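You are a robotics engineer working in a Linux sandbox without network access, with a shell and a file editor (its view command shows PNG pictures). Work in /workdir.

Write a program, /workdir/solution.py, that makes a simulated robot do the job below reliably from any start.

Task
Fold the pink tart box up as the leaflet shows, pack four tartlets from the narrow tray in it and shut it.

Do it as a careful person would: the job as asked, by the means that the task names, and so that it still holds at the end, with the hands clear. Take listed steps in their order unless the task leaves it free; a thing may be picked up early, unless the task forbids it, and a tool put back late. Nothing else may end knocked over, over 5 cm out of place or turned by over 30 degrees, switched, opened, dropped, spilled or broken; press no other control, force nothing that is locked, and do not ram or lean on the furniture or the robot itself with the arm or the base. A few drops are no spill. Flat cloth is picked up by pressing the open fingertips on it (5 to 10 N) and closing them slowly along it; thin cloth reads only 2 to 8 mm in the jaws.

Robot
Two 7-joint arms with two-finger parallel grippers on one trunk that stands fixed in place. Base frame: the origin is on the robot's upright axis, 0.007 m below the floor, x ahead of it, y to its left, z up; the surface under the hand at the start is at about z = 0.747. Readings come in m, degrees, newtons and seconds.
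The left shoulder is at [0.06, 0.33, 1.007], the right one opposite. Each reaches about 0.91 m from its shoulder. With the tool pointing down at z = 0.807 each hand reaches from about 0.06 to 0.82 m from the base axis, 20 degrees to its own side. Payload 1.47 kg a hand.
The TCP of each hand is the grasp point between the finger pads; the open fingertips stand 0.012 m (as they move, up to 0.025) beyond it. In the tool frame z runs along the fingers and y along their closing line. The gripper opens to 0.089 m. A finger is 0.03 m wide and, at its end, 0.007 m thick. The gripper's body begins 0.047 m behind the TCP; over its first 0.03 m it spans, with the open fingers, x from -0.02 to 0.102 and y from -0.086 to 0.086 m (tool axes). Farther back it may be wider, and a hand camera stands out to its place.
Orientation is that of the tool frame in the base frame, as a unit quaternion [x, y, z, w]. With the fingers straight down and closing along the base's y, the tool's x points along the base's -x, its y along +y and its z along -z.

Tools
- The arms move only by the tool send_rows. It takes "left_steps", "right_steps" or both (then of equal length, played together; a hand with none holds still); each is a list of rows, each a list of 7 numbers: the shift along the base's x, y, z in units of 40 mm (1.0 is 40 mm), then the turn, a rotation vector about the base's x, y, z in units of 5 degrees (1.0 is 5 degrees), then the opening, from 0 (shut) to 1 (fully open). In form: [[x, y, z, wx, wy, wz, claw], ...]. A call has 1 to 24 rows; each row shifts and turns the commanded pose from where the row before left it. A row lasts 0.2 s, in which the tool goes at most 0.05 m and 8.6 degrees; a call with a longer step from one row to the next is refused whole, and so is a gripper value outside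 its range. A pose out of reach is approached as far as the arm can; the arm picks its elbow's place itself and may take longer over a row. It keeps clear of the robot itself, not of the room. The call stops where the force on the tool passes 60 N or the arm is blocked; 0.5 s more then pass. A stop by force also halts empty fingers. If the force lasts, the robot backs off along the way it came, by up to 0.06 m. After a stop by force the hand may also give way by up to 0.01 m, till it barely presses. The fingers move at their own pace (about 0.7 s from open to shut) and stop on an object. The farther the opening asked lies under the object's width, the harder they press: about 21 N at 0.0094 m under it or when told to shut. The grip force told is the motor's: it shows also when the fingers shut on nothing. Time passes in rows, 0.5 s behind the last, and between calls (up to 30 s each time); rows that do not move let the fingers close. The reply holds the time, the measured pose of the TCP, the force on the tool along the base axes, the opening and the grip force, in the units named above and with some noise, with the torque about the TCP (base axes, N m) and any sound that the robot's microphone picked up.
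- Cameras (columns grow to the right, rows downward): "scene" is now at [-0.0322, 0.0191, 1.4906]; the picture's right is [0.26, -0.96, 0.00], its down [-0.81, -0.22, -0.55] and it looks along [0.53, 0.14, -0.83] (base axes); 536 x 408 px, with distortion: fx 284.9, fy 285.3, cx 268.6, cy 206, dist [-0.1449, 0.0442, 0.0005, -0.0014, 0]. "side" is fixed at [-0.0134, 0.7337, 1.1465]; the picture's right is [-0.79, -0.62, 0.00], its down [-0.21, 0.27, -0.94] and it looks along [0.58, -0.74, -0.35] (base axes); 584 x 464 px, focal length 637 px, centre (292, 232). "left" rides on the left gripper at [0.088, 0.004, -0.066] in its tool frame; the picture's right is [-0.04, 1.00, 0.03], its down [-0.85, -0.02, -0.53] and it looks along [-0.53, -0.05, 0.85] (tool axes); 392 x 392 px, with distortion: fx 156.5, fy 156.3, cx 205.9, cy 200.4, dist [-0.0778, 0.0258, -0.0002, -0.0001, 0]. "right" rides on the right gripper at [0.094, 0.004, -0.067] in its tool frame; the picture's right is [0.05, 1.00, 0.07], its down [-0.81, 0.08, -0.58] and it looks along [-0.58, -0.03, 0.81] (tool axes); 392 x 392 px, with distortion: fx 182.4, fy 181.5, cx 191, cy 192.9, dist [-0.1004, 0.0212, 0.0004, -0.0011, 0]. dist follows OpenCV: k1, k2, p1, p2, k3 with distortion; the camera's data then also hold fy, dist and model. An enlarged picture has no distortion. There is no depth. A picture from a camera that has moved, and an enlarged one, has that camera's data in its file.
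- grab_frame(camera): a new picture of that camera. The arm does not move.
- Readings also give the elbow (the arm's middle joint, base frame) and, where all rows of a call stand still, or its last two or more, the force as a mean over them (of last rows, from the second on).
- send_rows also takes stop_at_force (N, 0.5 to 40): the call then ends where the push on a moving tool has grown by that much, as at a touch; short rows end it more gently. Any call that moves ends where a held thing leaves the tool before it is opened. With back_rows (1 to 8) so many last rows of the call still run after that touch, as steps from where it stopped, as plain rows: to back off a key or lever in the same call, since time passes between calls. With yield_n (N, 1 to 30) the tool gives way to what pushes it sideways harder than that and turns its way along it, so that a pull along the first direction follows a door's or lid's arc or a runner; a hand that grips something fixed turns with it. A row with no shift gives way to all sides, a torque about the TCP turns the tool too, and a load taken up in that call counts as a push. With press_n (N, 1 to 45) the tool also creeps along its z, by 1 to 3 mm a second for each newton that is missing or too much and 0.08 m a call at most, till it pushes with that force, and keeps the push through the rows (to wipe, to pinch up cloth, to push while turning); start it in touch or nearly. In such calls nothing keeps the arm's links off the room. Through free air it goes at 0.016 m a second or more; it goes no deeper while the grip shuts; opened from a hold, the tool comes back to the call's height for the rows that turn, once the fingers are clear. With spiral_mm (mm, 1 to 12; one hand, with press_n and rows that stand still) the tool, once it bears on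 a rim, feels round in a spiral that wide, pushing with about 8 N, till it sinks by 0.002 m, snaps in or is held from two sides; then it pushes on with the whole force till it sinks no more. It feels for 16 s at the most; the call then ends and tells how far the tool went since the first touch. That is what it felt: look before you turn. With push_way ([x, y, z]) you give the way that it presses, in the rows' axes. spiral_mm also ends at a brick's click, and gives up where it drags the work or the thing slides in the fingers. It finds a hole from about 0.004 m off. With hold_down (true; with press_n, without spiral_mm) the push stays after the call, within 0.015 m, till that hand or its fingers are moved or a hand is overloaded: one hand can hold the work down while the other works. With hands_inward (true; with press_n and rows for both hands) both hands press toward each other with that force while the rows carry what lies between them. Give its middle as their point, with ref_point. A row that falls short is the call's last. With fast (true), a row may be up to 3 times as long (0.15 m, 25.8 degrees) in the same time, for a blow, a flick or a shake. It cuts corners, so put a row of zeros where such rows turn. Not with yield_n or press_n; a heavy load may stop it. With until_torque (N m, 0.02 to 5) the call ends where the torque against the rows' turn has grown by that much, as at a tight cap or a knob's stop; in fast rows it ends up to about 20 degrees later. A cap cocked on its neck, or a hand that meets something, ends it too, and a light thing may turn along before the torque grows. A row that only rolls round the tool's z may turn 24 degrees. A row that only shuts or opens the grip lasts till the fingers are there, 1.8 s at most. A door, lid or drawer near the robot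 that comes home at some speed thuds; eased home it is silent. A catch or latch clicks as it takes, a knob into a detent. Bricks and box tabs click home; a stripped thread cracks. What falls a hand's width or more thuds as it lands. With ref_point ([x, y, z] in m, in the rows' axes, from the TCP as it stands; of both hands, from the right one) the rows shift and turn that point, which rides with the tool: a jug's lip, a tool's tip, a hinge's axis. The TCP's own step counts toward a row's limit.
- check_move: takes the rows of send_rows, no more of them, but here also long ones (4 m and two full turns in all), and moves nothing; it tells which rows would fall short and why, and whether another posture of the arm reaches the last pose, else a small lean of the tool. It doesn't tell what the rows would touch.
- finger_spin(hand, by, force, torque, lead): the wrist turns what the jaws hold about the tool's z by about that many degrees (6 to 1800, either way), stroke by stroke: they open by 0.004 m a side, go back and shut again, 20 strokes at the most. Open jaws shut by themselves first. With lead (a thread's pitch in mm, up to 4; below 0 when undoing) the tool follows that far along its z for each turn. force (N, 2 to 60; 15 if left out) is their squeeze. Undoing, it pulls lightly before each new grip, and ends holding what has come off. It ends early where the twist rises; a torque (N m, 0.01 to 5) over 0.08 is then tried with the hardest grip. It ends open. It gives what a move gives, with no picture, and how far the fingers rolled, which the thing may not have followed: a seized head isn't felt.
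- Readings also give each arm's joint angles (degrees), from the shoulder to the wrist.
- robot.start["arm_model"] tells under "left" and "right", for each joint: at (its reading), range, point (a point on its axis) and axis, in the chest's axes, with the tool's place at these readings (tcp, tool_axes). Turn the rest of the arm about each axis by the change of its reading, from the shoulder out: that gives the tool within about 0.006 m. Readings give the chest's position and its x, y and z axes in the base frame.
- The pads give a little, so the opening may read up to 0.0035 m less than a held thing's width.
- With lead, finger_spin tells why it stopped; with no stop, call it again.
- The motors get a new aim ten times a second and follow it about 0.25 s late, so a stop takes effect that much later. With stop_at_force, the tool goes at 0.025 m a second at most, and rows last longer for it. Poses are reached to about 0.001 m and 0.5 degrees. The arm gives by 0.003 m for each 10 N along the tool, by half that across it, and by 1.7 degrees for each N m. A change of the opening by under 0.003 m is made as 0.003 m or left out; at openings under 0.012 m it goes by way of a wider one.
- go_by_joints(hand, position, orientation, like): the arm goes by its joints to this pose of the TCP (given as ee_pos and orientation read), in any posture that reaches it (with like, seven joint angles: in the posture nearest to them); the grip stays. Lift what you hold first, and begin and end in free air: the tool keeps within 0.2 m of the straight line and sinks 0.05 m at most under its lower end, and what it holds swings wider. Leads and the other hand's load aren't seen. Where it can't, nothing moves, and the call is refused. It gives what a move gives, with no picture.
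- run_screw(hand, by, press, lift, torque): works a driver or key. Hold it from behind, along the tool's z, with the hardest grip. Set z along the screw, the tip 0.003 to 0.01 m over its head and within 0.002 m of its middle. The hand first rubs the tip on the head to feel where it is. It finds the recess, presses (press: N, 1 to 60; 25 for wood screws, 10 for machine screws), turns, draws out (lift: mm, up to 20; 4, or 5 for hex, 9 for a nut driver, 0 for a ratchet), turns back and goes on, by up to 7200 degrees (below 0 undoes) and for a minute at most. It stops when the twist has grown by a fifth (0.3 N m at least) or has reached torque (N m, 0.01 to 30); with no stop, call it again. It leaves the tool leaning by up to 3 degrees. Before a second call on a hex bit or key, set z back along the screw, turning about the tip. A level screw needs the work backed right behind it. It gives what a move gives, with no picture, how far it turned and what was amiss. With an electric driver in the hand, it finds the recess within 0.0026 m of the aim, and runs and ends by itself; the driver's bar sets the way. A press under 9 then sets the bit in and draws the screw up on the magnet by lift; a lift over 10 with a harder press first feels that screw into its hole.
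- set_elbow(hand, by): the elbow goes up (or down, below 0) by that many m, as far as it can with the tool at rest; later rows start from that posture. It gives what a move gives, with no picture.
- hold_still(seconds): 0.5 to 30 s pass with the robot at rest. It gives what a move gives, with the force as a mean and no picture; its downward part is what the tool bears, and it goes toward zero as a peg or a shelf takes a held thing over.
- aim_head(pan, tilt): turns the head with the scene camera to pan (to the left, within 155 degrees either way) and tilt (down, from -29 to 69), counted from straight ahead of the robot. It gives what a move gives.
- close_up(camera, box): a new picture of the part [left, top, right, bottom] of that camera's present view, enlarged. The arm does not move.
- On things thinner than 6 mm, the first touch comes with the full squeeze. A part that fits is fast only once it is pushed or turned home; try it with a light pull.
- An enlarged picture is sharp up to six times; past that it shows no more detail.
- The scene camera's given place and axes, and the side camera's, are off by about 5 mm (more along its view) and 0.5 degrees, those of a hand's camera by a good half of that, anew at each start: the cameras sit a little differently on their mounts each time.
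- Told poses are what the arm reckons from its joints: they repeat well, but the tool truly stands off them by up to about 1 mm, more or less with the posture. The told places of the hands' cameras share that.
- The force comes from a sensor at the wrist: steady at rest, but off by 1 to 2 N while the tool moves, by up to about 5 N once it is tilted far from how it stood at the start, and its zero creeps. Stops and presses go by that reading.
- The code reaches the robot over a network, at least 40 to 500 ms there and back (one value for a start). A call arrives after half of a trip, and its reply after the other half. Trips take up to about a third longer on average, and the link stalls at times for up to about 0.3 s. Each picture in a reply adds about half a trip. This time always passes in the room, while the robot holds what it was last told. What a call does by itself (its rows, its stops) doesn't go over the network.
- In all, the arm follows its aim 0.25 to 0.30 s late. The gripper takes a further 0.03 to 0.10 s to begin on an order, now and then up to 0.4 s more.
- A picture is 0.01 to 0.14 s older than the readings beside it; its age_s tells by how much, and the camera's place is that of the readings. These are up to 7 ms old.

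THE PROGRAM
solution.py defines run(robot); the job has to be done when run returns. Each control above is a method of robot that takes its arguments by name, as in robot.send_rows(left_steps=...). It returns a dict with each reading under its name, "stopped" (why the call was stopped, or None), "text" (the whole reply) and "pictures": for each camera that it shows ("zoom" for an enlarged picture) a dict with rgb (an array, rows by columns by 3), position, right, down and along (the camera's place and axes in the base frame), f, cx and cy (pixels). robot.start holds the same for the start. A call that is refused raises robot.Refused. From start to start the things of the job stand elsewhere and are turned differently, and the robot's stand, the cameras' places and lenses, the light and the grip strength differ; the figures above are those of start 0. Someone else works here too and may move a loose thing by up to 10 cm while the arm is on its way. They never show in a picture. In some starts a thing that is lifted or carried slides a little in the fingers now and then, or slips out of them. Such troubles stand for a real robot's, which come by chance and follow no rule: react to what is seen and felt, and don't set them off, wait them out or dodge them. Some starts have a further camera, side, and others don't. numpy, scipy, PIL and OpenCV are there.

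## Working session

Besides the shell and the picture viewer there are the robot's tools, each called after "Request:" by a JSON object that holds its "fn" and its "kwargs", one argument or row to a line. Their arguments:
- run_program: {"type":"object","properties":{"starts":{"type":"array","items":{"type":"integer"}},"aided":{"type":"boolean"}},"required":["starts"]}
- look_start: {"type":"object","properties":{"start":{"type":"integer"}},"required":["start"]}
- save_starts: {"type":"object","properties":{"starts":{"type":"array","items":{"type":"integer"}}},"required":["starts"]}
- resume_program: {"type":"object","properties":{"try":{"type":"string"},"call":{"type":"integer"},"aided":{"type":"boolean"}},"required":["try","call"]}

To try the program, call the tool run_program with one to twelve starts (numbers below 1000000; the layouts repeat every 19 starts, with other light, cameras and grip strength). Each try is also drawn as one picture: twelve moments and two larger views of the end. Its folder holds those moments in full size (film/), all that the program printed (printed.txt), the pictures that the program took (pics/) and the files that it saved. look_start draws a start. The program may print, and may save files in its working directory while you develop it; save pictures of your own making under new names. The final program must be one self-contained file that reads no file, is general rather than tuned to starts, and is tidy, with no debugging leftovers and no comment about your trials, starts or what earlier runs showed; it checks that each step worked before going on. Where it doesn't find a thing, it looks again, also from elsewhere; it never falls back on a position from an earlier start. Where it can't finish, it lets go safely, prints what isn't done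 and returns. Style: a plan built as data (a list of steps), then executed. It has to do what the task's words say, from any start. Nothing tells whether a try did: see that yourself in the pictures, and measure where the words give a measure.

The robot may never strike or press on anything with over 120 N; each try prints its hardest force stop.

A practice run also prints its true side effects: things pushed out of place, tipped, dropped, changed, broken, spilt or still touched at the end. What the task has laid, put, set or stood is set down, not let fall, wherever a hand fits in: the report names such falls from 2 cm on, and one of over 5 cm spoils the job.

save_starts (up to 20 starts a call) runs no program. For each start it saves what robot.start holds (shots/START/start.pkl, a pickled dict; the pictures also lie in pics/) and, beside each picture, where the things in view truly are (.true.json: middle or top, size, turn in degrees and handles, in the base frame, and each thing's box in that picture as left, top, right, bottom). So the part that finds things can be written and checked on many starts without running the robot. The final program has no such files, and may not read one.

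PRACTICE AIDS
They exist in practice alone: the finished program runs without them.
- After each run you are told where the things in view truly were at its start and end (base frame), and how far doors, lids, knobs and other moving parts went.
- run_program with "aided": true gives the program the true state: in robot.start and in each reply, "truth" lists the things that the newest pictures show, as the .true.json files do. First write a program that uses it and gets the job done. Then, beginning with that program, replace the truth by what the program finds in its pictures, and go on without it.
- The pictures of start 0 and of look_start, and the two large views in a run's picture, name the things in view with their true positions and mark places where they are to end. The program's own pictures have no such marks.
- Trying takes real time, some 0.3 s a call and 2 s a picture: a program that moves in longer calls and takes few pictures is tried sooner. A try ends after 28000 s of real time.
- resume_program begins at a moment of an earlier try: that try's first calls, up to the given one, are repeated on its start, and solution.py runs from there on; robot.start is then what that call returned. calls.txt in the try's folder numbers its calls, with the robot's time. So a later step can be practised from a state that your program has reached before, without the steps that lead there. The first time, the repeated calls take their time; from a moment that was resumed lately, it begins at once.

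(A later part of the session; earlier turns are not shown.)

```bash
cd /workdir && ls && wc -l src/* dev/* && cat src/a_head.py src/b_box.py
```

```text
build.py
cl.sh
dev
ed.py
last.sh
mont.py
pics
runs
shots
solution.py
src
start0
tr.py
v
     69 src/a_head.py
     88 src/b_box.py
    113 src/c_arm.py
    235 src/d_motion.py
    137 src/f_strokes.py
    107 src/g_job.py
     16 src/h_plan.py
     30 dev/e1.py
     42 dev/e2.py
     22 dev/e3.py
     23 dev/e4.py
     76 dev/glue.py
     33 dev/k1.py
     77 dev/lib0.py
      3 dev/ortho.npy
     18 dev/truth_eyes.py
     23 dev/x.py
   1112 total
"""Fold the pink tart box, pack four tartlets in it and shut it.

Lengths are in mm, angles in degrees, forces in N; poses are 4 x 4 matrices.
"""
import re
from collections import namedtuple
from itertools import product

import cv2
import numpy as np
from scipy.spatial.transform import Rotation


class Trouble(Exception):
    """A step did not go as it should."""


class Slipped(Trouble):
    """What the jaws held has left them."""


# ---------------------------------------------------------------- geometry

def vec(*values):
    return np.array(values, float)


def unit(v):
    return np.asarray(v, float) / np.linalg.norm(v, axis=-1, keepdims=True)


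def shift(x=0.0, y=0.0, z=0.0):
    pose = np.eye(4)
    pose[:3, 3] = x, y, z
    return pose


def turn(x=0.0, y=0.0, z=0.0):
    """The pose that turns by this rotation vector."""
    pose = np.eye(4)
    pose[:3, :3] = Rotation.from_rotvec([x, y, z], degrees=True).as_matrix()
    return pose


def place(pose, points):
    return np.asarray(points, float) @ pose[:3, :3].T + pose[:3, 3]


def between(a, b):
    """The shift and the rotation vector that lead from pose a to pose b."""
    turned = Rotation.from_matrix(b[..., :3, :3] @ np.swapaxes(a[..., :3, :3], -1, -2))
    return b[..., :3, 3] - a[..., :3, 3], turned.as_rotvec(degrees=True)


def sin(angle):
    return np.sin(np.radians(angle))


def cos(angle):
    return np.cos(np.radians(angle))


def heading(v):
    return np.degrees(np.arctan2(v[1], v[0]))


UP = vec(0, 0, 1)


# ---------------------------------------------------------------- the box

CARD = 1.6
HALF_X, HALF_Y, WALL, LID = 86.0, 89.5, 54.8, 171.2

# A panel's frame lies on its crease: x runs outward over the panel, y along the crease,
# z out of its inner face. The base has x toward the robot and y toward the lid.
Panel = namedtuple("Panel", "parent crease outline")


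def _panel(parent, x, y, facing, outline, mirror=1):
    return Panel(parent, shift(x, y) @ turn(z=facing),
                 np.array([(u, mirror * v, 0.0) for u, v in outline[::mirror]]))


def _taper(length, root, end=None):
    end = end or root
    return [(0, -root), (length, -end), (length, end), (0, root)]


_EAR = [(0, 2.3), (59.3, 2.3), (59.3, 42.5), (39.3, 52.8), (0, 52.8)]
_WING = [(0, 4.7), (9.5, 6.7), (19.5, 12.7), (29, 23.2), (38.5, 38.2), (47.5, 56.7),
         (47.5, 149.7), (0, 167.7)]
PANELS = {
    "base": _panel(None, 0, 0, 0, [(-HALF_X, -HALF_Y), (HALF_X, -HALF_Y),
                                   (HALF_X, HALF_Y), (-HALF_X, HALF_Y)]),
    "near side": _panel("base", HALF_X, 0, 0, _taper(54, 87.7)),
    "far side": _panel("base", -HALF_X, 0, 180, _taper(54, 87.7)),
    "near front ear": _panel("near side", 0, -87.7, -90, _EAR),
    "near back ear": _panel("near side", 0, 87.7, 90, _EAR, -1),
    "far front ear": _panel("far side", 0, 87.7, 90, _EAR, -1),
    "far back ear": _panel("far side", 0, -87.7, -90, _EAR),
    "front wall": _panel("base", 0, -HALF_Y, -90, _taper(WALL, 87)),
    "wall top": _panel("front wall", WALL, 0, 0, _taper(4.5, 84)),
    "inner wall": _panel("wall top", 4.5, 0, 0, _taper(52, 84, 81)),
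    "back wall": _panel("base", 0, HALF_Y, 90, _taper(WALL, 86)),
    "lid": _panel("back wall", WALL, 0, 0, _taper(LID, 82.5)),
    "near wing": _panel("lid", 0, -82.5, -90, _WING),
    "far wing": _panel("lid", 0, 82.5, 90, _WING, -1),
    "flap": _panel("lid", LID, 0, 0, _taper(48, 78.5, 66.7)),
}


def length(panel):
    return PANELS[panel].outline[:, 0].max()


class Box:
    """Where the box lies (the middle of the base's card) and how far each crease is folded."""

    def __init__(self, middle, yaw):
        self.middle, self.yaw = np.array(middle, float), yaw
        self.angle = dict.fromkeys(PANELS, 0.0)

    def crease(self, panel):
        """The frame that the panel would have if it were not folded."""
        parent, crease, _ = PANELS[panel]
        if parent is None:
            return shift(*self.middle) @ turn(z=self.yaw)
        return self.frame(parent) @ crease

    def frame(self, panel="base"):
        return self.crease(panel) @ turn(y=-self.angle[panel])

    def outline(self, panel):
        return place(self.frame(panel), PANELS[panel].outline)

    def folded(self, angles):
        """The same box with some creases at other angles."""
        box = Box(self.middle, self.yaw)
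        box.angle = {**self.angle, **angles}
        return box

    def laid_open(self):
        return self.folded({"back wall": 0.0, "lid": 0.0})

    def raised_points(self):
        """Points all over the card that stands up from the table."""
        points = []
        for panel in PANELS:
            corners = self.outline(panel)
            for a, b in zip(corners, np.roll(corners, 1, axis=0)):
                points.extend(np.linspace(a, b, int(np.linalg.norm(a - b) / 25) + 1, endpoint=False))
        points.extend(place(self.frame("lid"), list(product((30, 70, 110, 145), (-45, 0, 45), [0]))))
        points = np.array(points)
        return points[points[:, 2] > self.middle[2] + 8]
```

```bash
cd /workdir && cat src/c_arm.py src/d_motion.py
```

```text
# ---------------------------------------------------------------- the arms

OPEN = 88.7
PAD = 15.0      # half the width of a finger
THICK = 6.0     # a finger's thickness at its end

FAST, SLOW, CREEP = 45.0, 15.0, 5.0     # mm per row

# A waypoint: the tool's pose, the opening of the jaws and the pace that leads there.
# Once there, the hand may feel for a Push, and may wait.
Way = namedtuple("Way", "pose width pace push wait", defaults=(FAST, None, 0.0))

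# The force to push with, how far it may be off, how far short of the waypoint the feeling
# begins, and whether the hand also gives way sideways.
Push = namedtuple("Push", "force slack short ease", defaults=(0.0, False))

# Fingers down, closing along x.
DOWN = np.array([[0, 1, 0, 0], [1, 0, 0, 0], [0, 0, -1, 0], [0, 0, 0, 1]], float)


def tip(width):
    """How far the fingertips stand beyond the TCP."""
    return np.interp(width, [0, 20, 49, 70, OPEN], [24.8, 25.2, 23.2, 19.0, 12.0])


def moved(way, by):
    return way._replace(pose=shift(*by) @ way.pose)


def flipped(ways):
    """The same waypoints with the hand's camera on the other side."""
    return [way._replace(pose=way.pose @ turn(z=180)) for way in ways]


def hand_balls(width):
    """Balls (x, y, z, radius) that cover the hand; the last four cover the fingers."""
    knuckle, end = np.interp(width, [0, 45, OPEN], [34, 57, 68]), tip(width)
    balls = [(0, 0, z, 47) for z in (-262, -225, -185, -148)]
    balls += [(89, 0, -80, 27), (55, 0, -100, 20), (-38, 0, -99, 26), (0, 0, -68, 24)]
    for y, z, radius in ((20, -105, 37), (30, -68, 24), (knuckle, end - 60 - width / 11, 19),
                         (width / 2 + 10, end - 42, 16), (width / 2 + 4, end - 14, 14)):
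        balls += [(0, y, z, radius), (0, -y, z, radius)]
    return np.array(balls, float)


def gap(balls, others):
    """The least distance between two sets of balls."""
    a, b = balls[..., :3], others[..., :3]
    square = ((a * a).sum(-1)[..., :, None] + (b * b).sum(-1)[..., None, :]
              - 2 * a @ np.swapaxes(b, -1, -2))
    apart = np.sqrt(np.maximum(square, 0)) - balls[..., :, None, 3] - others[..., None, :, 3]
    return apart.min(axis=(-1, -2), initial=1e3)


class Arm:
    """Kinematics of one arm, for many postures at once."""

    def __init__(self, model, chest):
        self.zero = np.array(model["at"], float)
        self.points = 1000 * (np.array(model["point"]) + chest)
        self.axes = unit(model["axis"])
        self.cross = np.cross(np.eye(3), self.axes[:, None, :])
        self.tool = shift(*1000 * (np.array(model["tcp"]) + chest))
        self.tool[:3, :3] = Rotation.from_matrix(np.array(model["tool_axes"]).T).as_matrix()
        # Elbow and wrist stay short of folding onto the arm itself.
        self.low, self.high = np.array(model["range"], float).T
        self.low[[3, 5]] = 18, -70
        self.high[[3, 5]] = 168, 150

    def forward(self, joints):
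        """The tool's pose, and a point on each joint's axis and its direction."""
        link = np.tile(np.eye(4), (len(joints), 1, 1))
        points, axes = [], []
        for point, axis, cross, by in zip(self.points, self.axes, self.cross, (joints - self.zero).T):
            points.append(link[:, :3, :3] @ point + link[:, :3, 3])
            axes.append(link[:, :3, :3] @ axis)
            step = np.tile(np.eye(4), (len(joints), 1, 1))
            step[:, :3, :3] += sin(by)[:, None, None] * cross + (1 - cos(by))[:, None, None] * (cross @ cross)
            step[:, :3, 3] = point - step[:, :3, :3] @ point
            link = link @ step
        return link @ self.tool, np.stack(points, 1), np.stack(axes, 1)

    def solve(self, joints, goal, rounds):
        """Reach the goal with the least joint motion; gives the joints and how far they miss."""
        for left in range(rounds, -1, -1):
            tool, points, axes = self.forward(joints)
            by, about = between(tool, goal)
            miss = np.hstack([by / 200, np.radians(about)])
            size = np.linalg.norm(miss, axis=1, keepdims=True)
            if not left or size.max() < 1e-3:
                return joints, 200 * size[:, 0]
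            rates = np.concatenate([np.cross(axes, tool[:, None, :3, 3] - points) / 200, axes], 2)
            pull = np.linalg.solve(np.swapaxes(rates, 1, 2) @ rates + 1e-3 * np.eye(6),
                                   (miss / np.maximum(1, size / 0.25))[..., None])
            joints = joints + np.degrees(rates @ pull)[..., 0]

    def slack(self, joints):
        return np.minimum(joints - self.low, self.high - joints).min(axis=-1)

    def balls(self, joints, width):
        """Balls that cover the arm and its hand."""
        tool, points, axes = self.forward(joints)
        shoulder, upper, elbow, wrist = (points[:, i] for i in (1, 2, 3, 5))
        parts = [(shoulder - 160 * UP, 75), (shoulder, 90), ((shoulder + upper) / 2, 70),
                 (upper, 70), (elbow, 90), (wrist, 62)]
        forearm = axes[:, 4] * np.sign((self.points[3] - self.points[5]) @ self.axes[4])
        parts += [(wrist + back * forearm, 68) for back in (60, 130, 200, 265)]
        arm = np.stack([np.column_stack([at, np.full(len(at), radius)]) for at, radius in parts], 1)
        hand = np.tile(hand_balls(width), (len(joints), 1, 1))
        hand[..., :3] = hand[..., :3] @ np.swapaxes(tool[:, :3, :3], 1, 2) + tool[:, None, :3, 3]
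        return np.concatenate([arm, hand], 1)


class Hand:
    """Moves one hand along waypoints."""

    def __init__(self, rig, name):
        self.rig, self.name = rig, name
        self.side = 1 if name == "left" else -1
        self.arm = Arm(rig.reply["arm_model"][name], np.round(rig.reply["chest position"], 3))
        self.way = Way(self.pose, self.width)
        self.tare = self.force
        self.laden = False

    def reading(self, name):
        return np.array(self.rig.reply[f"{self.name}_{name}"], float)

    @property
    def pose(self):
        pose = shift(*1000 * self.reading("ee_pos"))
        pose[:3, :3] = Rotation.from_quat(self.reading("orientation")).as_matrix()
        return pose

    @property
    def width(self):
        return float(1000 * self.reading("gripper_width"))

    @property
    def joints(self):
        return self.reading("joint angles")

    @property
    def force(self):
        return self.reading("ft_force")

    @property
    def balls(self):
        return self.arm.balls(self.joints[None], self.width)[0]

    def command(self, control, **arguments):
        stopped = self.rig.call(control, **arguments)["stopped"]
        if stopped:
            self.way = Way(self.pose, self.way.width)
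            raise (Slipped if "left the tool" in stopped else Trouble)(f"the {self.name} hand {stopped}")

    def go(self, ways):
        """Pass through the waypoints in straight lines."""
        track = [self.way]
        for way in ways:
            last = track[-1]
            by, about = between(last.pose, way.pose)
            count = int(np.ceil(max(np.linalg.norm(by) / way.pace, np.linalg.norm(about) / 7.5,
                                    abs(way.width - last.width) / 2 / way.pace, 1)))
            for part in np.linspace(0, 1, count + 1)[1:]:
                pose = turn(*part * about) @ last.pose
                pose[:3, 3] = last.pose[:3, 3] + part * by
                track.append(Way(pose, last.width + part * (way.width - last.width)))
        track = track[1:]
        while track:
            chunk, track = track[:24], track[24:]
            rows = [[*(between(a.pose, b.pose) / vec([40], [5])).ravel(), np.clip(b.width / OPEN, 0, 1)]
                    for a, b in zip([self.way] + chunk, chunk)]
            self.way = chunk[-1]
            try:
                self.command("send_rows", **{f"{self.name}_steps": np.array(rows).tolist()})
            except Slipped as slip:
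                # Fingers that were only pressed apart read as a grip, and as a slip afterwards.
                if self.laden:
                    raise
                track = chunk[int(re.search(r"row (\d+)|$", str(slip)).group(1) or len(chunk)) - 1:] + track
                return self.go(track)

    def swing(self, pose, joints):
        """Go to a pose by the joints."""
        self.command("go_by_joints", hand=self.name, position=(pose[:3, 3] / 1000).tolist(),
                     orientation=Rotation.from_matrix(pose[:3, :3]).as_quat().tolist(),
                     like=joints.tolist())
        self.way = Way(pose, self.way.width)

    def feel(self, push):
        """Creep on, or back, until the fingers push as hard as asked."""
        along, begin = unit(push.force), self.way.pose[:3, 3]
        for _ in range(25):
            missing = push.force + self.force - self.tare
            if not push.ease:
                missing = along * (missing @ along)
            if np.linalg.norm(missing) < push.slack:
                return
            if (self.way.pose[:3, 3] - begin) @ along > 2 * push.short + 5:
                break
            step = missing * vec(0.75, 0.75, 0.5)
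            self.go([moved(self.way, step / max(1, np.linalg.norm(step) / 3))])
        raise Trouble(f"the {self.name} hand did not feel what it should touch")

    def perform(self, ways):
        """Do a stroke; what a push finds out about the place carries over to the rest of it."""
        self.tare = self.force
        found, batch = np.zeros(3), []
        for way in ways:
            way = moved(way, found)
            if way.push:
                self.go(batch + [moved(way, -way.push.short * unit(way.push.force))])
                self.feel(way.push)
                found, batch = found + (self.way.pose - way.pose)[:3, 3], []
            else:
                batch.append(way)
            if way.wait:
                self.go(batch)
                self.rig.call("hold_still", seconds=way.wait)
                batch = []
        self.go(batch)
        return found


# One way to do a stroke: its maker, which way round the hand is, and the arm along it.
Option = namedtuple("Option", "cost make flip ways joints balls")


def ways_of(make, flip):
    return flipped(make()) if flip else make()


def crowding(room):
    return np.where(room < 0, np.inf, np.maximum(0, 25 - room) / 5)


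class Rig:
    """The robot, with what it needs to keep its arms clear of the room and of each other."""

    def __init__(self, robot):
        self.robot, self.reply = robot, robot.start
        self.left, self.right = Hand(self, "left"), Hand(self, "right")
        self.table = -np.inf
        self.wall = -500.0
        self.things = np.zeros((0, 4))

    def call(self, control, **arguments):
        self.reply = getattr(self.robot, control)(**arguments)
        return self.reply

    def other(self, hand):
        return self.right if hand is self.left else self.left

    def room(self, balls):
        """How far the balls keep from the table, the things on it, the wall and the mast."""
        x, y, z, radius = np.moveaxis(balls[..., 2:, :], -1, 0)
        planes = np.minimum(np.minimum(z - self.table, y - self.wall), np.hypot(x + 60, y) - 90) - radius
        return np.minimum(planes.min(axis=-1), gap(balls[..., 2:, :], self.things))

    def options(self, hand, makers):
        """The postures in which the hand can do one of these strokes, best first."""
        strokes = [(make, flip, ways_of(make, flip)) for make in makers for flip in (False, True)]
        seeds = [hand.joints] + [(j1, -10, j3, 120, j5, 70, 0) for j1, j3, j5
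                                 in product((-20, 30, 80), (-50, 0, 50), (-70, 0, 70))]
        index = np.repeat(np.arange(len(strokes)), len(seeds))
        poses = np.array([[way.pose for way in ways] for _, _, ways in strokes])
        joints, _ = hand.arm.solve(np.tile(seeds, (len(strokes), 1)), poses[index, 0], 60)
        joints = first = (joints + 180) % 360 - 180
        cost = (0.3 * (index // 2) + np.abs(joints - hand.joints).max(axis=1) / 150
                + (joints[:, 2] / 70) ** 2 + (joints[:, 4] / 140) ** 2)
        worst, balls = np.zeros(len(index)), []
        for step in range(poses.shape[1]):
            joints, miss = hand.arm.solve(joints, poses[index, step], 12)
            balls.append(hand.arm.balls(joints, strokes[0][2][step].width))
            strain = crowding(hand.arm.slack(joints) - 5) + crowding(self.room(balls[-1][:, :-4]))
            worst = np.maximum(worst, np.where(miss > 1, np.inf, strain))
        cost, balls = cost + worst, np.stack(balls, 1)
        options = []
        for i in np.argsort(cost)[:np.isfinite(cost).sum()]:
            if not any(o.ways is strokes[index[i]][2] and np.abs(o.joints - first[i]).max() < 25
                       for o in options):
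                options.append(Option(cost[i], *strokes[index[i]], first[i], balls[i]))
        return options

    def route(self, hand, option):
        """A free way to the start of a stroke: straight out, over by the joints, straight in."""
        others = self.other(hand).balls

        def room(joints):
            balls = hand.arm.balls(joints, OPEN)
            return np.minimum(self.room(balls), gap(balls, others))

        def exits(joints, pose):
            found = []
            for back, out, up in ((0, 0, 0), (0, 0, 60), (0, 90, 40), (60, 90, 110),
                                  (0, 180, 110), (60, 180, 220), (80, 280, 160)):
                by, track = vec(-back, hand.side * out, up), [joints[None]]
                for part in np.linspace(0, 1, 7)[1:]:
                    reached, miss = hand.arm.solve(track[-1], shift(*part * by) @ pose, 6)
                    track.append(reached)
                rooms = room(np.vstack(track))
                if miss[0] < 1 and hand.arm.slack(reached)[0] > 3 and rooms.min() > min(10, rooms[0] - 3):
                    found.append((np.linalg.norm(by), shift(*by) @ pose, reached[0]))
            return found

        if gap(option.balls, others).min() < 0:
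            return None
        pairs = product(exits(hand.joints, hand.way.pose), exits(option.joints, option.ways[0].pose))
        for (_, out, before), (_, over, after) in sorted(pairs, key=lambda pair: pair[0][0] + pair[1][0]):
            track = np.linspace(before, after, int(np.abs(after - before).max() / 4) + 6)
            path = hand.arm.forward(track)[0][:, :3, 3]
            stray = np.linalg.norm(path - np.linspace(path[0], path[-1], len(path)), axis=1).max()
            if room(track).min() > 15 and stray < 150 and path[:, 2].min() > path[[0, -1], 2].min() - 35:
                return out, over, after
        return None

    def travel(self, hand, option):
        """Bring the hand to the start of a stroke, if there is a free way."""
        route = self.route(hand, option)
        if route is None:
            return False
        out, over, joints = route
        if not np.allclose(out, hand.way.pose):
            hand.go([Way(out, hand.way.width)])
        try:
            hand.swing(over, joints)
        except self.robot.Refused:
            return False
        first = option.ways[0]
        if not np.allclose(over, first.pose) or first.width != hand.way.width:
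            hand.go([first])
        return True

    def reach(self, hand, options):
        """Bring the hand to the start of the best stroke that it can get to."""
        for option in options[:8]:
            if self.travel(hand, option):
                return option
        raise Trouble(f"the {hand.name} hand finds no free way")

    def park(self, hand):
        """Lift the hand out of the way, to its own side."""
        spot = shift(330, 330 * hand.side, self.table + 270)
        if np.linalg.norm((hand.way.pose - spot)[:3, 3]) > 20:
            makers = [lambda yaw=yaw: [Way(spot @ turn(z=yaw) @ DOWN, hand.way.width)] for yaw in (0, 90)]
            self.reach(hand, self.options(hand, makers))
```

```bash
cd /workdir && cat src/f_strokes.py src/g_job.py src/h_plan.py build.py dev/glue.py dev/truth_eyes.py ed.py last.sh cl.sh
```

```text
# ---------------------------------------------------------------- strokes

ABOVE = 85.0    # fingertips at this height pass over the standing walls
SET = 4.0       # seconds that a crease needs to take a fold


def finger(frame, at, attitude, width, spot=(0, 0), **more):
    """The waypoint that puts a spot (tool x, y) of the fingers' end at a place in the frame."""
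    return Way(frame @ shift(*at) @ attitude @ DOWN @ shift(-spot[0], -spot[1], -tip(width)), width, **more)


def arc(radius, angle, along=0.0):
    """A point on the outer face of a panel, in its crease's frame."""
    return vec(radius * cos(angle) + CARD / 2 * sin(angle), along, radius * sin(angle) - CARD / 2 * cos(angle))


def pin(box, panel, x, y, lean, width=OPEN, force=24.0, short=0.0):
    """Press a panel onto the table with spread fingers, leaning toward the lid's end or away."""
    frame, attitude, spot = box.frame(), turn(x=-lean), (PAD * np.sign(lean), 0)
    return [finger(frame, (x, y, ABOVE), attitude, width, spot),
            finger(frame, (x, y, 20), attitude, width, spot, pace=SLOW * 2),
            finger(frame, (x, y, CARD / 2 - 0.45 * force), attitude, width, spot, pace=CREEP * 2,
                   push=Push(-force * UP, force / 7, short, True))]


def let_go(way, width=40.0):
    """Open the jaws and draw the fingers back."""
    free = Way(way.pose, width)
    return [free, free, Way(way.pose @ shift(z=-55), width)]


def tow(box, panel, goal):
    """Pinch a standing side and slide the box by it to where the goal lies."""
    angle = box.angle[panel]

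    def way(part, radius, width, lift=0.0, **more):
        there = Box(box.middle + part * (goal.middle - box.middle), box.yaw + part * (goal.yaw - box.yaw))
        return finger(there.crease(panel), (radius * cos(angle), 0, radius * sin(angle) + lift),
                      turn(y=90 - angle), width, **more)

    ways = [way(0, ABOVE, 50), way(0, 30, 50), way(0, 30, 0, pace=CREEP)]
    ways += [way(part, 30, 0, 3, pace=SLOW) for part in np.linspace(0, 1, 9)]
    ways.append(way(1, 30, 0, wait=0.5))
    return ways + let_go(ways[-1])


def peel(frame, reach, along, toward, width=OPEN, force=6.0):
    """Break the crease of a flat panel: the corner of a pad catches its edge and leads it up."""
    def way(angle, out, up=0.0, **more):
        attitude = (turn(x=-17 * toward * sin(angle + 60)) @ turn(z=17 * toward * cos(angle + 60))
                    @ turn(y=6 - angle / 6))
        return finger(frame, arc(reach + out, angle, along) + up * UP, attitude, width,
                      (PAD * toward, width / 2), **more)

    bite = 0.65 * force
    ways = [way(0, 5, ABOVE), way(0, 5, 10), way(0, 5, -0.5, pace=CREEP, push=Push(-2.6 * UP, 1.4)),
            way(0, -bite, -0.5, pace=CREEP / 2, push=Push(-force * frame[:3, 0], 1.0))]
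    ways += [way(angle, -bite * np.interp(angle, (20, 50), (1, 0.6)))
             for angle in (3, 7, 12, 17, 23, 30, 38, 47, 56, 65, 75)]
    ways[-1] = ways[-1]._replace(wait=1.5)
    return ways + [way(72, 9), way(50, 12)]


def scoop(frame, reach, along, toward, until, width=OPEN, tilt=15):
    """Get a pad under the edge of a panel that stands a little off the table, and raise it."""
    def way(angle, out=0.0):
        lean = np.interp(angle, (30, 75), (tilt, 2))
        at = arc(reach + out, angle, along) - 17 * vec(sin(lean), 0, cos(lean))
        return finger(frame, at, turn(x=-12 * toward) @ turn(y=lean), width, (PAD * toward, width / 2))

    return [way(35, 14), way(22, 6)] + [way(angle) for angle in np.linspace(24, until, 7)]


def fold_up(box, panel, peak, along, toward, width=OPEN, tilt=15):
    """Take a panel off the table and bend it past upright, so that it springs back to there."""
    frame, reach = box.crease(panel), length(panel)

    def way(at, **more):
        return finger(frame, at, turn(x=-12 * toward) @ turn(y=2), width, (PAD * toward, width / 2), **more)

    ways = peel(frame, reach, along, toward, width) + scoop(frame, reach, along, toward, 85, width, tilt)
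    ways += [way(arc(reach - 15, angle, along)) for angle in np.linspace(95, peak, 5)]
    ways[-1] = ways[-1]._replace(wait=SET)
    ways += [way(arc(reach - 13, angle, along)) for angle in np.linspace(peak, 70, 4)[1:]]
    return ways + [way(vec(15, along, ABOVE))]


def swing_ear(box, panel, peak, yaw):
    """Sweep an ear round its crease with the shut fingers."""
    x, y = (1 if "near" in panel else -1), (1 if "back" in panel else -1)

    def way(angle, height=12, **more):
        at = x * (HALF_X - 45 * sin(angle)), y * (87.7 + 45 * cos(angle)), height
        return finger(box.frame(), at, turn(z=yaw), 0, **more)

    last = peak - 21
    ways = [way(-60, ABOVE)] + [way(angle) for angle in np.linspace(-60, last, 11)]
    ways[-1] = ways[-1]._replace(wait=SET)
    ways += [way(last - back) for back in (20, 40, 60)]
    return ways + [way(last - 60, ABOVE)]


def raise_wall(box, wall, span, reach, slope, toward, keep):
    """Pinch the panel that hangs on the far end of the wall, and carry the wall upright by it."""
    frame = box.crease(wall)

    def way(angle, slope, width=0.0, **more):
        at = vec(span * cos(angle), 0, span * sin(angle)) + arc(reach - 22, slope)
        return finger(frame, at, turn(y=90 - slope), width, (0, width / 2 + CARD / 2), **more)

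    ways = scoop(frame @ shift(span), reach, PAD * toward, toward, slope - 5, 50)
    ways = (peel(frame @ shift(span), reach, PAD * toward, toward, 50) if keep else [moved(ways[0], ABOVE * UP)]) + ways
    ways += [way(0, slope, 50), way(0, slope, 20, pace=CREEP), way(0, slope, pace=CREEP / 2)]
    ways += [way(angle, np.interp(angle, (0, 90), (slope, 90))) for angle in np.linspace(0, 90, 13)]
    if keep:
        ways[-1] = ways[-1]._replace(wait=SET)
    rest = 50 if keep else 0
    ways += [way(angle, np.interp(angle, (rest, 90), (slope, 90))) for angle in np.arange(80, rest - 1, -10)]
    return ways + let_go(ways[-1])


def roll_over(box):
    """Push the inner wall over the ears and squeeze it against the front wall."""
    frame = box.crease("front wall")

    def behind(x, z, **more):
        return finger(frame, (x, 0, z), turn(y=20), 50, (0, -25 - THICK), **more)

    def astride(width, z, lean, **more):
        return finger(frame, (CARD / 2, 0, z), turn(y=lean), width, (0, max(width, 6) / 2), pace=CREEP, **more)

    return [behind(85, 115), behind(85, 72), behind(35, 78, pace=SLOW), behind(-3, 80, pace=SLOW),
            behind(-31, 66, pace=CREEP * 2), astride(40, 33, 20), astride(30, 24, 10), astride(18, 18, 0),
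            astride(0, 16, 0, wait=1.0), Way(astride(0, 16, 0).pose, 30), Way(astride(0, 16, 0).pose, 30),
            Way(astride(0, ABOVE, 0).pose, 30)]


# ---------------------------------------------------------------- the job

class Job:
    """Carries out the steps of the plan."""

    def __init__(self, robot):
        self.rig = Rig(robot)
        self.eyes = Eyes(self.rig)
        self.box = None
        self.around = np.zeros((0, 4))      # balls round the other things on the table
        self.held = None                    # the hand that pins the box down, where, and its way out

    def look(self):
        """Update the box from new pictures; tells how far off it was."""
        before = self.box.outline("base")
        self.eyes.follow(self.box)
        card = self.box.raised_points()
        self.rig.table = self.box.middle[2] - CARD / 2
        self.rig.things = np.vstack([self.around, np.column_stack([card, np.zeros(len(card))])])
        return np.linalg.norm(self.box.outline("base") - before, axis=1).max()

    def release(self):
        if self.held:
            (hand, _, away), self.held = self.held, None
            hand.go([moved(hand.way, 14 * UP)._replace(pace=CREEP), away])

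    def alone(self, hand, strokes):
        """Do one of the strokes with one hand."""
        self.release()
        self.rig.park(self.rig.other(hand))
        option = self.rig.reach(hand, self.rig.options(hand, strokes))
        self.look()
        return hand.perform(ways_of(option.make, option.flip))

    def together(self, hand, strokes, spot):
        """Do one of the strokes while the other hand pins the box down at the spot."""
        rig, holder = self.rig, self.rig.other(hand)
        options = rig.options(hand, strokes)[:24]
        option = None
        if self.held and self.held[:2] == (holder, spot):
            costs = [o.cost + crowding(gap(o.balls, holder.balls).min()) for o in options]
            fitting = [options[i] for i in np.argsort(costs)[:3] if np.isfinite(costs[i])]
            option = next((o for o in fitting if rig.travel(hand, o)), None)
        if option is None:
            self.release()
            pins = rig.options(holder, [lambda lean=lean: pin(self.box, *spot[:3], -holder.side * lean, *spot[3:])
                                        for lean in (30, 20, 40, 12)])[:24]
            pairs = sorted(((p.cost + o.cost + crowding(min(gap(o.balls, p.balls[-1]).min(),
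                                                            gap(o.balls[0], p.balls).min(),
                                                            gap(o.balls[-1], p.balls).min())), p, o)
                            for p, o in product(pins, options)), key=lambda pair: pair[0])
            log("pairs", len(pins), len(options), [(round(float(c), 1), p.make.__defaults__, p.flip, o.make.__defaults__, o.flip) for c, p, o in pairs[:2]])  #DEV
            if not pairs or not np.isfinite(pairs[0][0]):
                raise Trouble("the hands do not both fit at the box")
            _, holding, option = pairs[0]
            log("joints", holding.joints.round(), option.joints.round(), "gap", gap(option.balls, holding.balls[-1]).min().round(), "room", rig.room(holding.balls[:, :-4]).min().round(), rig.room(option.balls[:, :-4]).min().round())  #DEV
            if not rig.travel(holder, holding):
                rig.park(hand)
                rig.reach(holder, [holding])
            rig.reach(hand, [option])
            self.look()
            ways = ways_of(holding.make, holding.flip)
            self.held = holder, spot, ways[0]
            holder.perform(ways)
        self.look()
        return hand.perform(ways_of(option.make, option.flip))

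    def survey(self):
        self.box, self.around = self.eyes.survey()
        self.look()

    def make_room(self):
        goal = self.eyes.free_place(self.box)
        self.alone(self.rig.right, [lambda: tow(self.box, "near side", goal)])
        self.look()

    def side(self, panel):
        out = 1 if "near" in panel else -1
        self.together(self.rig.right, [lambda tilt=tilt: fold_up(self.box, panel, 141, 50 * out, out, OPEN, tilt) for tilt in (15, 5)],
                      ("base", -8 * out, -60, 64))

    def ear(self, panel):
        hand, y, peak = (self.rig.right, -60, 146) if "back" in panel else (self.rig.left, 35, 108)
        self.together(hand, [lambda yaw=yaw: swing_ear(self.box, panel, peak, yaw) for yaw in (0, 90, 45, -45)],
                      ("base", 0, y))

    def front_wall(self):
        self.together(self.rig.left, [lambda to=to: raise_wall(self.box, "front wall", WALL, 56.5, 85, to, True)
                                      for to in (1, -1)], ("base", 0, 35))

    def inner_wall(self):
        self.together(self.rig.left, [lambda: roll_over(self.box)], ("base", 0, 35))

    def back_wall(self):
        self.together(self.rig.right, [lambda to=to: raise_wall(self.box, "back wall", WALL + LID, 48, 75, to, False)
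                                       for to in (-1, 1)], ("base", 0, -30))

    def wing(self, panel):
        out = 1 if "near" in panel else -1
        self.together(self.rig.right, [lambda tilt=tilt: fold_up(self.box.laid_open(), panel, 157, 143 * out, out, OPEN, tilt) for tilt in (15, 5)],
                      ("lid", -17 * out, 178, 75))

    def flap(self):
        self.together(self.rig.right, [lambda to=to: fold_up(self.box.laid_open(), "flap", 125, PAD * to, to, 50)
                                       for to in (-1, 1)], ("lid", 0, 178, 75))


PLAN = [
    ("survey", Job.survey, ()),
    ("near side", Job.side, ("near side",)),
    ("room", Job.make_room, ()),
    ("far side", Job.side, ("far side",)),
    ("near back ear", Job.ear, ("near back ear",)),
    ("far back ear", Job.ear, ("far back ear",)),
    ("near front ear", Job.ear, ("near front ear",)),
    ("far front ear", Job.ear, ("far front ear",)),
    ("front wall", Job.front_wall, ()),
    ("inner wall", Job.inner_wall, ()),
    ("flap", Job.flap, ()),
    ("back wall", Job.back_wall, ()),
    ("near wing", Job.wing, ("near wing",)),
    ("far wing", Job.wing, ("far wing",)),
]
"""build.py first last [run] [extra files]  -> solution.py for dev"""
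import sys,glob,base64,pickle,os
first,last=int(sys.argv[1]),int(sys.argv[2])
rest=sys.argv[3:]
res=None
if first>0:
    d=glob.glob(f'runs/{int(rest.pop(0)):03d}_*')[0]; b=open(f'{d}/s{first-1:02d}.pkl','rb').read(); res=base64.b64encode(b).decode()
    print('resume',d[5:],pickle.loads(b)['n'])
src=''.join(open(f).read() for f in sorted(glob.glob('src/*.py')))
src+=open('dev/glue.py').read()
if not os.environ.get('REAL'): src+=open('dev/truth_eyes.py').read()
for f in rest: src+=open(f).read()
src+=f'\nFIRST,LAST,RESUME={first},{last},{res!r}\n'
open('solution.py','w').write(src)
compile(src,'solution.py','exec')
import builtins, pickle, base64, time, traceback
from PIL import Image
np.set_printoptions(precision=1, suppress=True, linewidth=200)
def log(*a):
    with open('log.txt', 'a') as f: builtins.print(*a, file=f)
def true_name(n):
    n = n[14:].replace('right', 'near').replace('left', 'far').replace('lid wing', 'wing').replace('lid flap', 'flap')
    return n or 'base'
def true_box(things, box):
    ts = {true_name(t['name']): t for t in things if t['name'].startswith('pink tart box') and true_name(t['name']) in PANELS}
    for n, t in ts.items():
        if 'now' in t: box.angle[n] = t['now']
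    if 'base' in ts:
        box.middle, box.yaw = 1000 * np.array(ts['base']['centre']), ts['base']['yaw'] % 360
        box.tilt = ts['base']['tilt']
    z = Box((0, 0, 0), 0); z.angle = box.angle
    a = np.array([place(z.frame(n), (PANELS[n].outline.max(0) + PANELS[n].outline.min(0)) / 2) for n in ts if 'wing' not in n])
    b = np.array([ts[n]['centre'] for n in ts if 'wing' not in n]) * 1000
    if len(a) > 3:
        ca, cb = [(p - p.mean(0))[:, :2] @ [1, 1j] for p in (a, b)]
        box.yaw = np.degrees(np.angle(np.vdot(ca, cb))) % 360
        box.middle = (b - place(turn(z=box.yaw), a)).mean(0)
    return box
def short(box):
    return f"{box.middle.round(1)} {box.yaw:.1f} " + ' '.join(''.join(w[0] for w in k.split()) + f'={v:.0f}' for k, v in box.angle.items() if abs(v) > 0.5)
class Spy:
    def __init__(s, r, n): s.r = r; s.n = n; s.start = r.start; s.Refused = r.Refused; s.t = 0; s.peak = 0; s.loud = False
    def __getattr__(s, k):
        def f(**kw):
            s.n += 1
            try: r = getattr(s.r, k)(**kw)
            except s.r.Refused as e:
                log('  REFUSED', k, e); raise
            t0, s.t = s.t, r.get('t', s.t)
            for key in r:
                if 'sound' in key or 'hear' in key or 'short' in key: log('  !', key, r[key])
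            if r.get('stopped'): log('  STOP', r['stopped'])
            if 'left_ft_force' in r:
                with open('calls_log.txt', 'a') as fl:
                    builtins.print(s.n, k, len(kw.get('left_steps', kw.get('right_steps', []))), 'L' if 'left_steps' in kw or kw.get('hand') == 'left' else 'R', f'{s.t - t0:.1f}', *[x for h in ('left', 'right') for x in ((1000 * np.array(r[h + '_ee_pos'])).round(1), np.array(r[h + '_ft_force']), round(1000 * r[h + '_gripper_width'], 1))], file=fl)
            return r
        return f
def snap(job, name, cam='side', at=(0, 60, 40), rad=260):
    c = START_CAM[cam]; p = place(job.box.frame(), at) / 1000 - c['position']; z = p @ c['along']
    u, v, k = c['cx'] + c['f'] * (p @ c['right']) / z, c['cy'] + c['f'] * (p @ c['down']) / z, rad / 1000 / z * c['f']; H, W = c['shape']
    r = job.rig.robot.close_up(camera=cam, box=[int(max(0, u - k)), int(max(0, v - k * H / W)), int(min(W, u + k)), int(min(H, v + k * H / W))])
    Image.fromarray(r['pictures']['zoom']['rgb']).save(name + '.png')
    return r
def state(job):
    rig = job.rig
    return dict(box=(job.box.middle, job.box.yaw, job.box.angle), job={k: v for k, v in job.__dict__.items() if k not in ('rig', 'eyes', 'box', 'held')},
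                held=job.held and (job.held[0].name, job.held[1], tuple(job.held[2][:2])), eyes={k: v for k, v in job.eyes.__dict__.items() if k != 'rig'},
                rig={k: rig.__dict__[k] for k in ('table', 'wall', 'things')}, ways=[tuple(h.way[:2]) for h in (rig.left, rig.right)], model=MODEL, cam=START_CAM, n=rig.robot.n)
def run(robot):
    global MODEL, START_CAM
    st = RESUME and pickle.loads(base64.b64decode(RESUME))
    MODEL = st['model'] if st else robot.start['arm_model']; robot.start['arm_model'] = MODEL
    START_CAM = st['cam'] if st else {k: {**{a: b for a, b in c.items() if a != 'rgb'}, 'shape': c['rgb'].shape[:2]} for k, c in robot.start['pictures'].items()}
    spy = Spy(robot, st['n'] if st else 0)
    if st:
        spy.start = spy.hold_still(seconds=0.5); spy.start['arm_model'] = MODEL
    job = Job(spy); rig = job.rig
    if st:
        job.box = Box(*st['box'][:2]); job.box.angle = st['box'][2]; job.__dict__.update(st['job']); job.eyes.__dict__.update(st['eyes']); rig.__dict__.update(st['rig'])
        rig.left.way, rig.right.way = [Way(*w) for w in st['ways']]
        if st['held']: job.held = getattr(rig, st['held'][0]), st['held'][1], Way(*st['held'][2])
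    t0 = time.time()
    try:
        for i, (name, act, args) in list(enumerate(PLAN))[FIRST:LAST + 1]:
            act(job, *args); job.look()
            snap(job, f'a{i:02d}')
            log(f'== {i} {name} t={spy.t:.0f} real={time.time() - t0:.0f} call={spy.n}', short(job.box))
            pickle.dump(state(job), open(f's{i:02d}.pkl', 'wb'))
        if 'extra' in globals(): extra(job)
    except Exception:
        log(traceback.format_exc()[-900:]); snap(job, 'a99')
class Eyes:
    def __init__(s, rig): s.rig = rig; s.seen = {}
    def things(s):
        out = {}
        for b in ([0, 100, 330, 408], [300, 100, 536, 408], [250, 180, 400, 300]):
            for t in s.rig.robot.close_up(camera='scene', box=b)['truth']:
                out[t['name'] + (str(t['centre']) if t['name'] == 'tartlet' else '')] = t
        s.seen = out
        return out
    def survey(s):
        box = Box((0, 0, 0), 0); s.follow(box)
        pts = [(*(1000 * np.array(t['centre'])), 25) for t in s.seen.values() if t['name'] == 'tartlet']
        for y in np.linspace(170, -250, 12):
            for h in (20, 70, 120, 170, 220, 265):
                pts.append((615 + (170 - y) * 0.12 + h * 0.45, y, 747 + h, 0))
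        return box, np.array(pts)
    def free_place(s, box): return Box((430, -60, box.middle[2]), 184)
    def follow(s, box): true_box(s.things().values(), box)
def sub(f,*pairs):
    f=f if '/' in f else __import__('glob').glob(f'/workdir/src/{f}*')[0]
    s=open(f).read()
    for a,b in zip(pairs[::2],pairs[1::2]):
        assert s.count(a)==1,(f,s.count(a),a)
        s=s.replace(a,b)
    open(f,'w').write(s)
def fn(f,start,end,new):
    f=f if '/' in f else __import__('glob').glob(f'/workdir/src/{f}*')[0]
    s=open(f).read(); i=s.index(start); j=s.index(end,i+1) if end else len(s)
    open(f,'w').write(s[:i]+new+s[j:])
R=$(ls -d runs/* | tail -1); echo $R; cut -c1-${W:-200} $R/log.txt | tail -${N:-70}; ls $R/a*.png >/dev/null 2>&1 && python3 mont.py v/a.png ${C:-4} ${H:-260} $R/a*.png
R=$(ls -d runs/* | tail -1); awk -v a=${1:-0} -v b=${2:-9999} '$1>=a && $1<=b' $R/calls_log.txt | sed 's/  */ /g; s/send_rows/r/; s/go_by_joints 0/J/; s/hold_still 0 R/H/; s/\[ /[/g; s/ \]/]/g' | cut -c1-150
```

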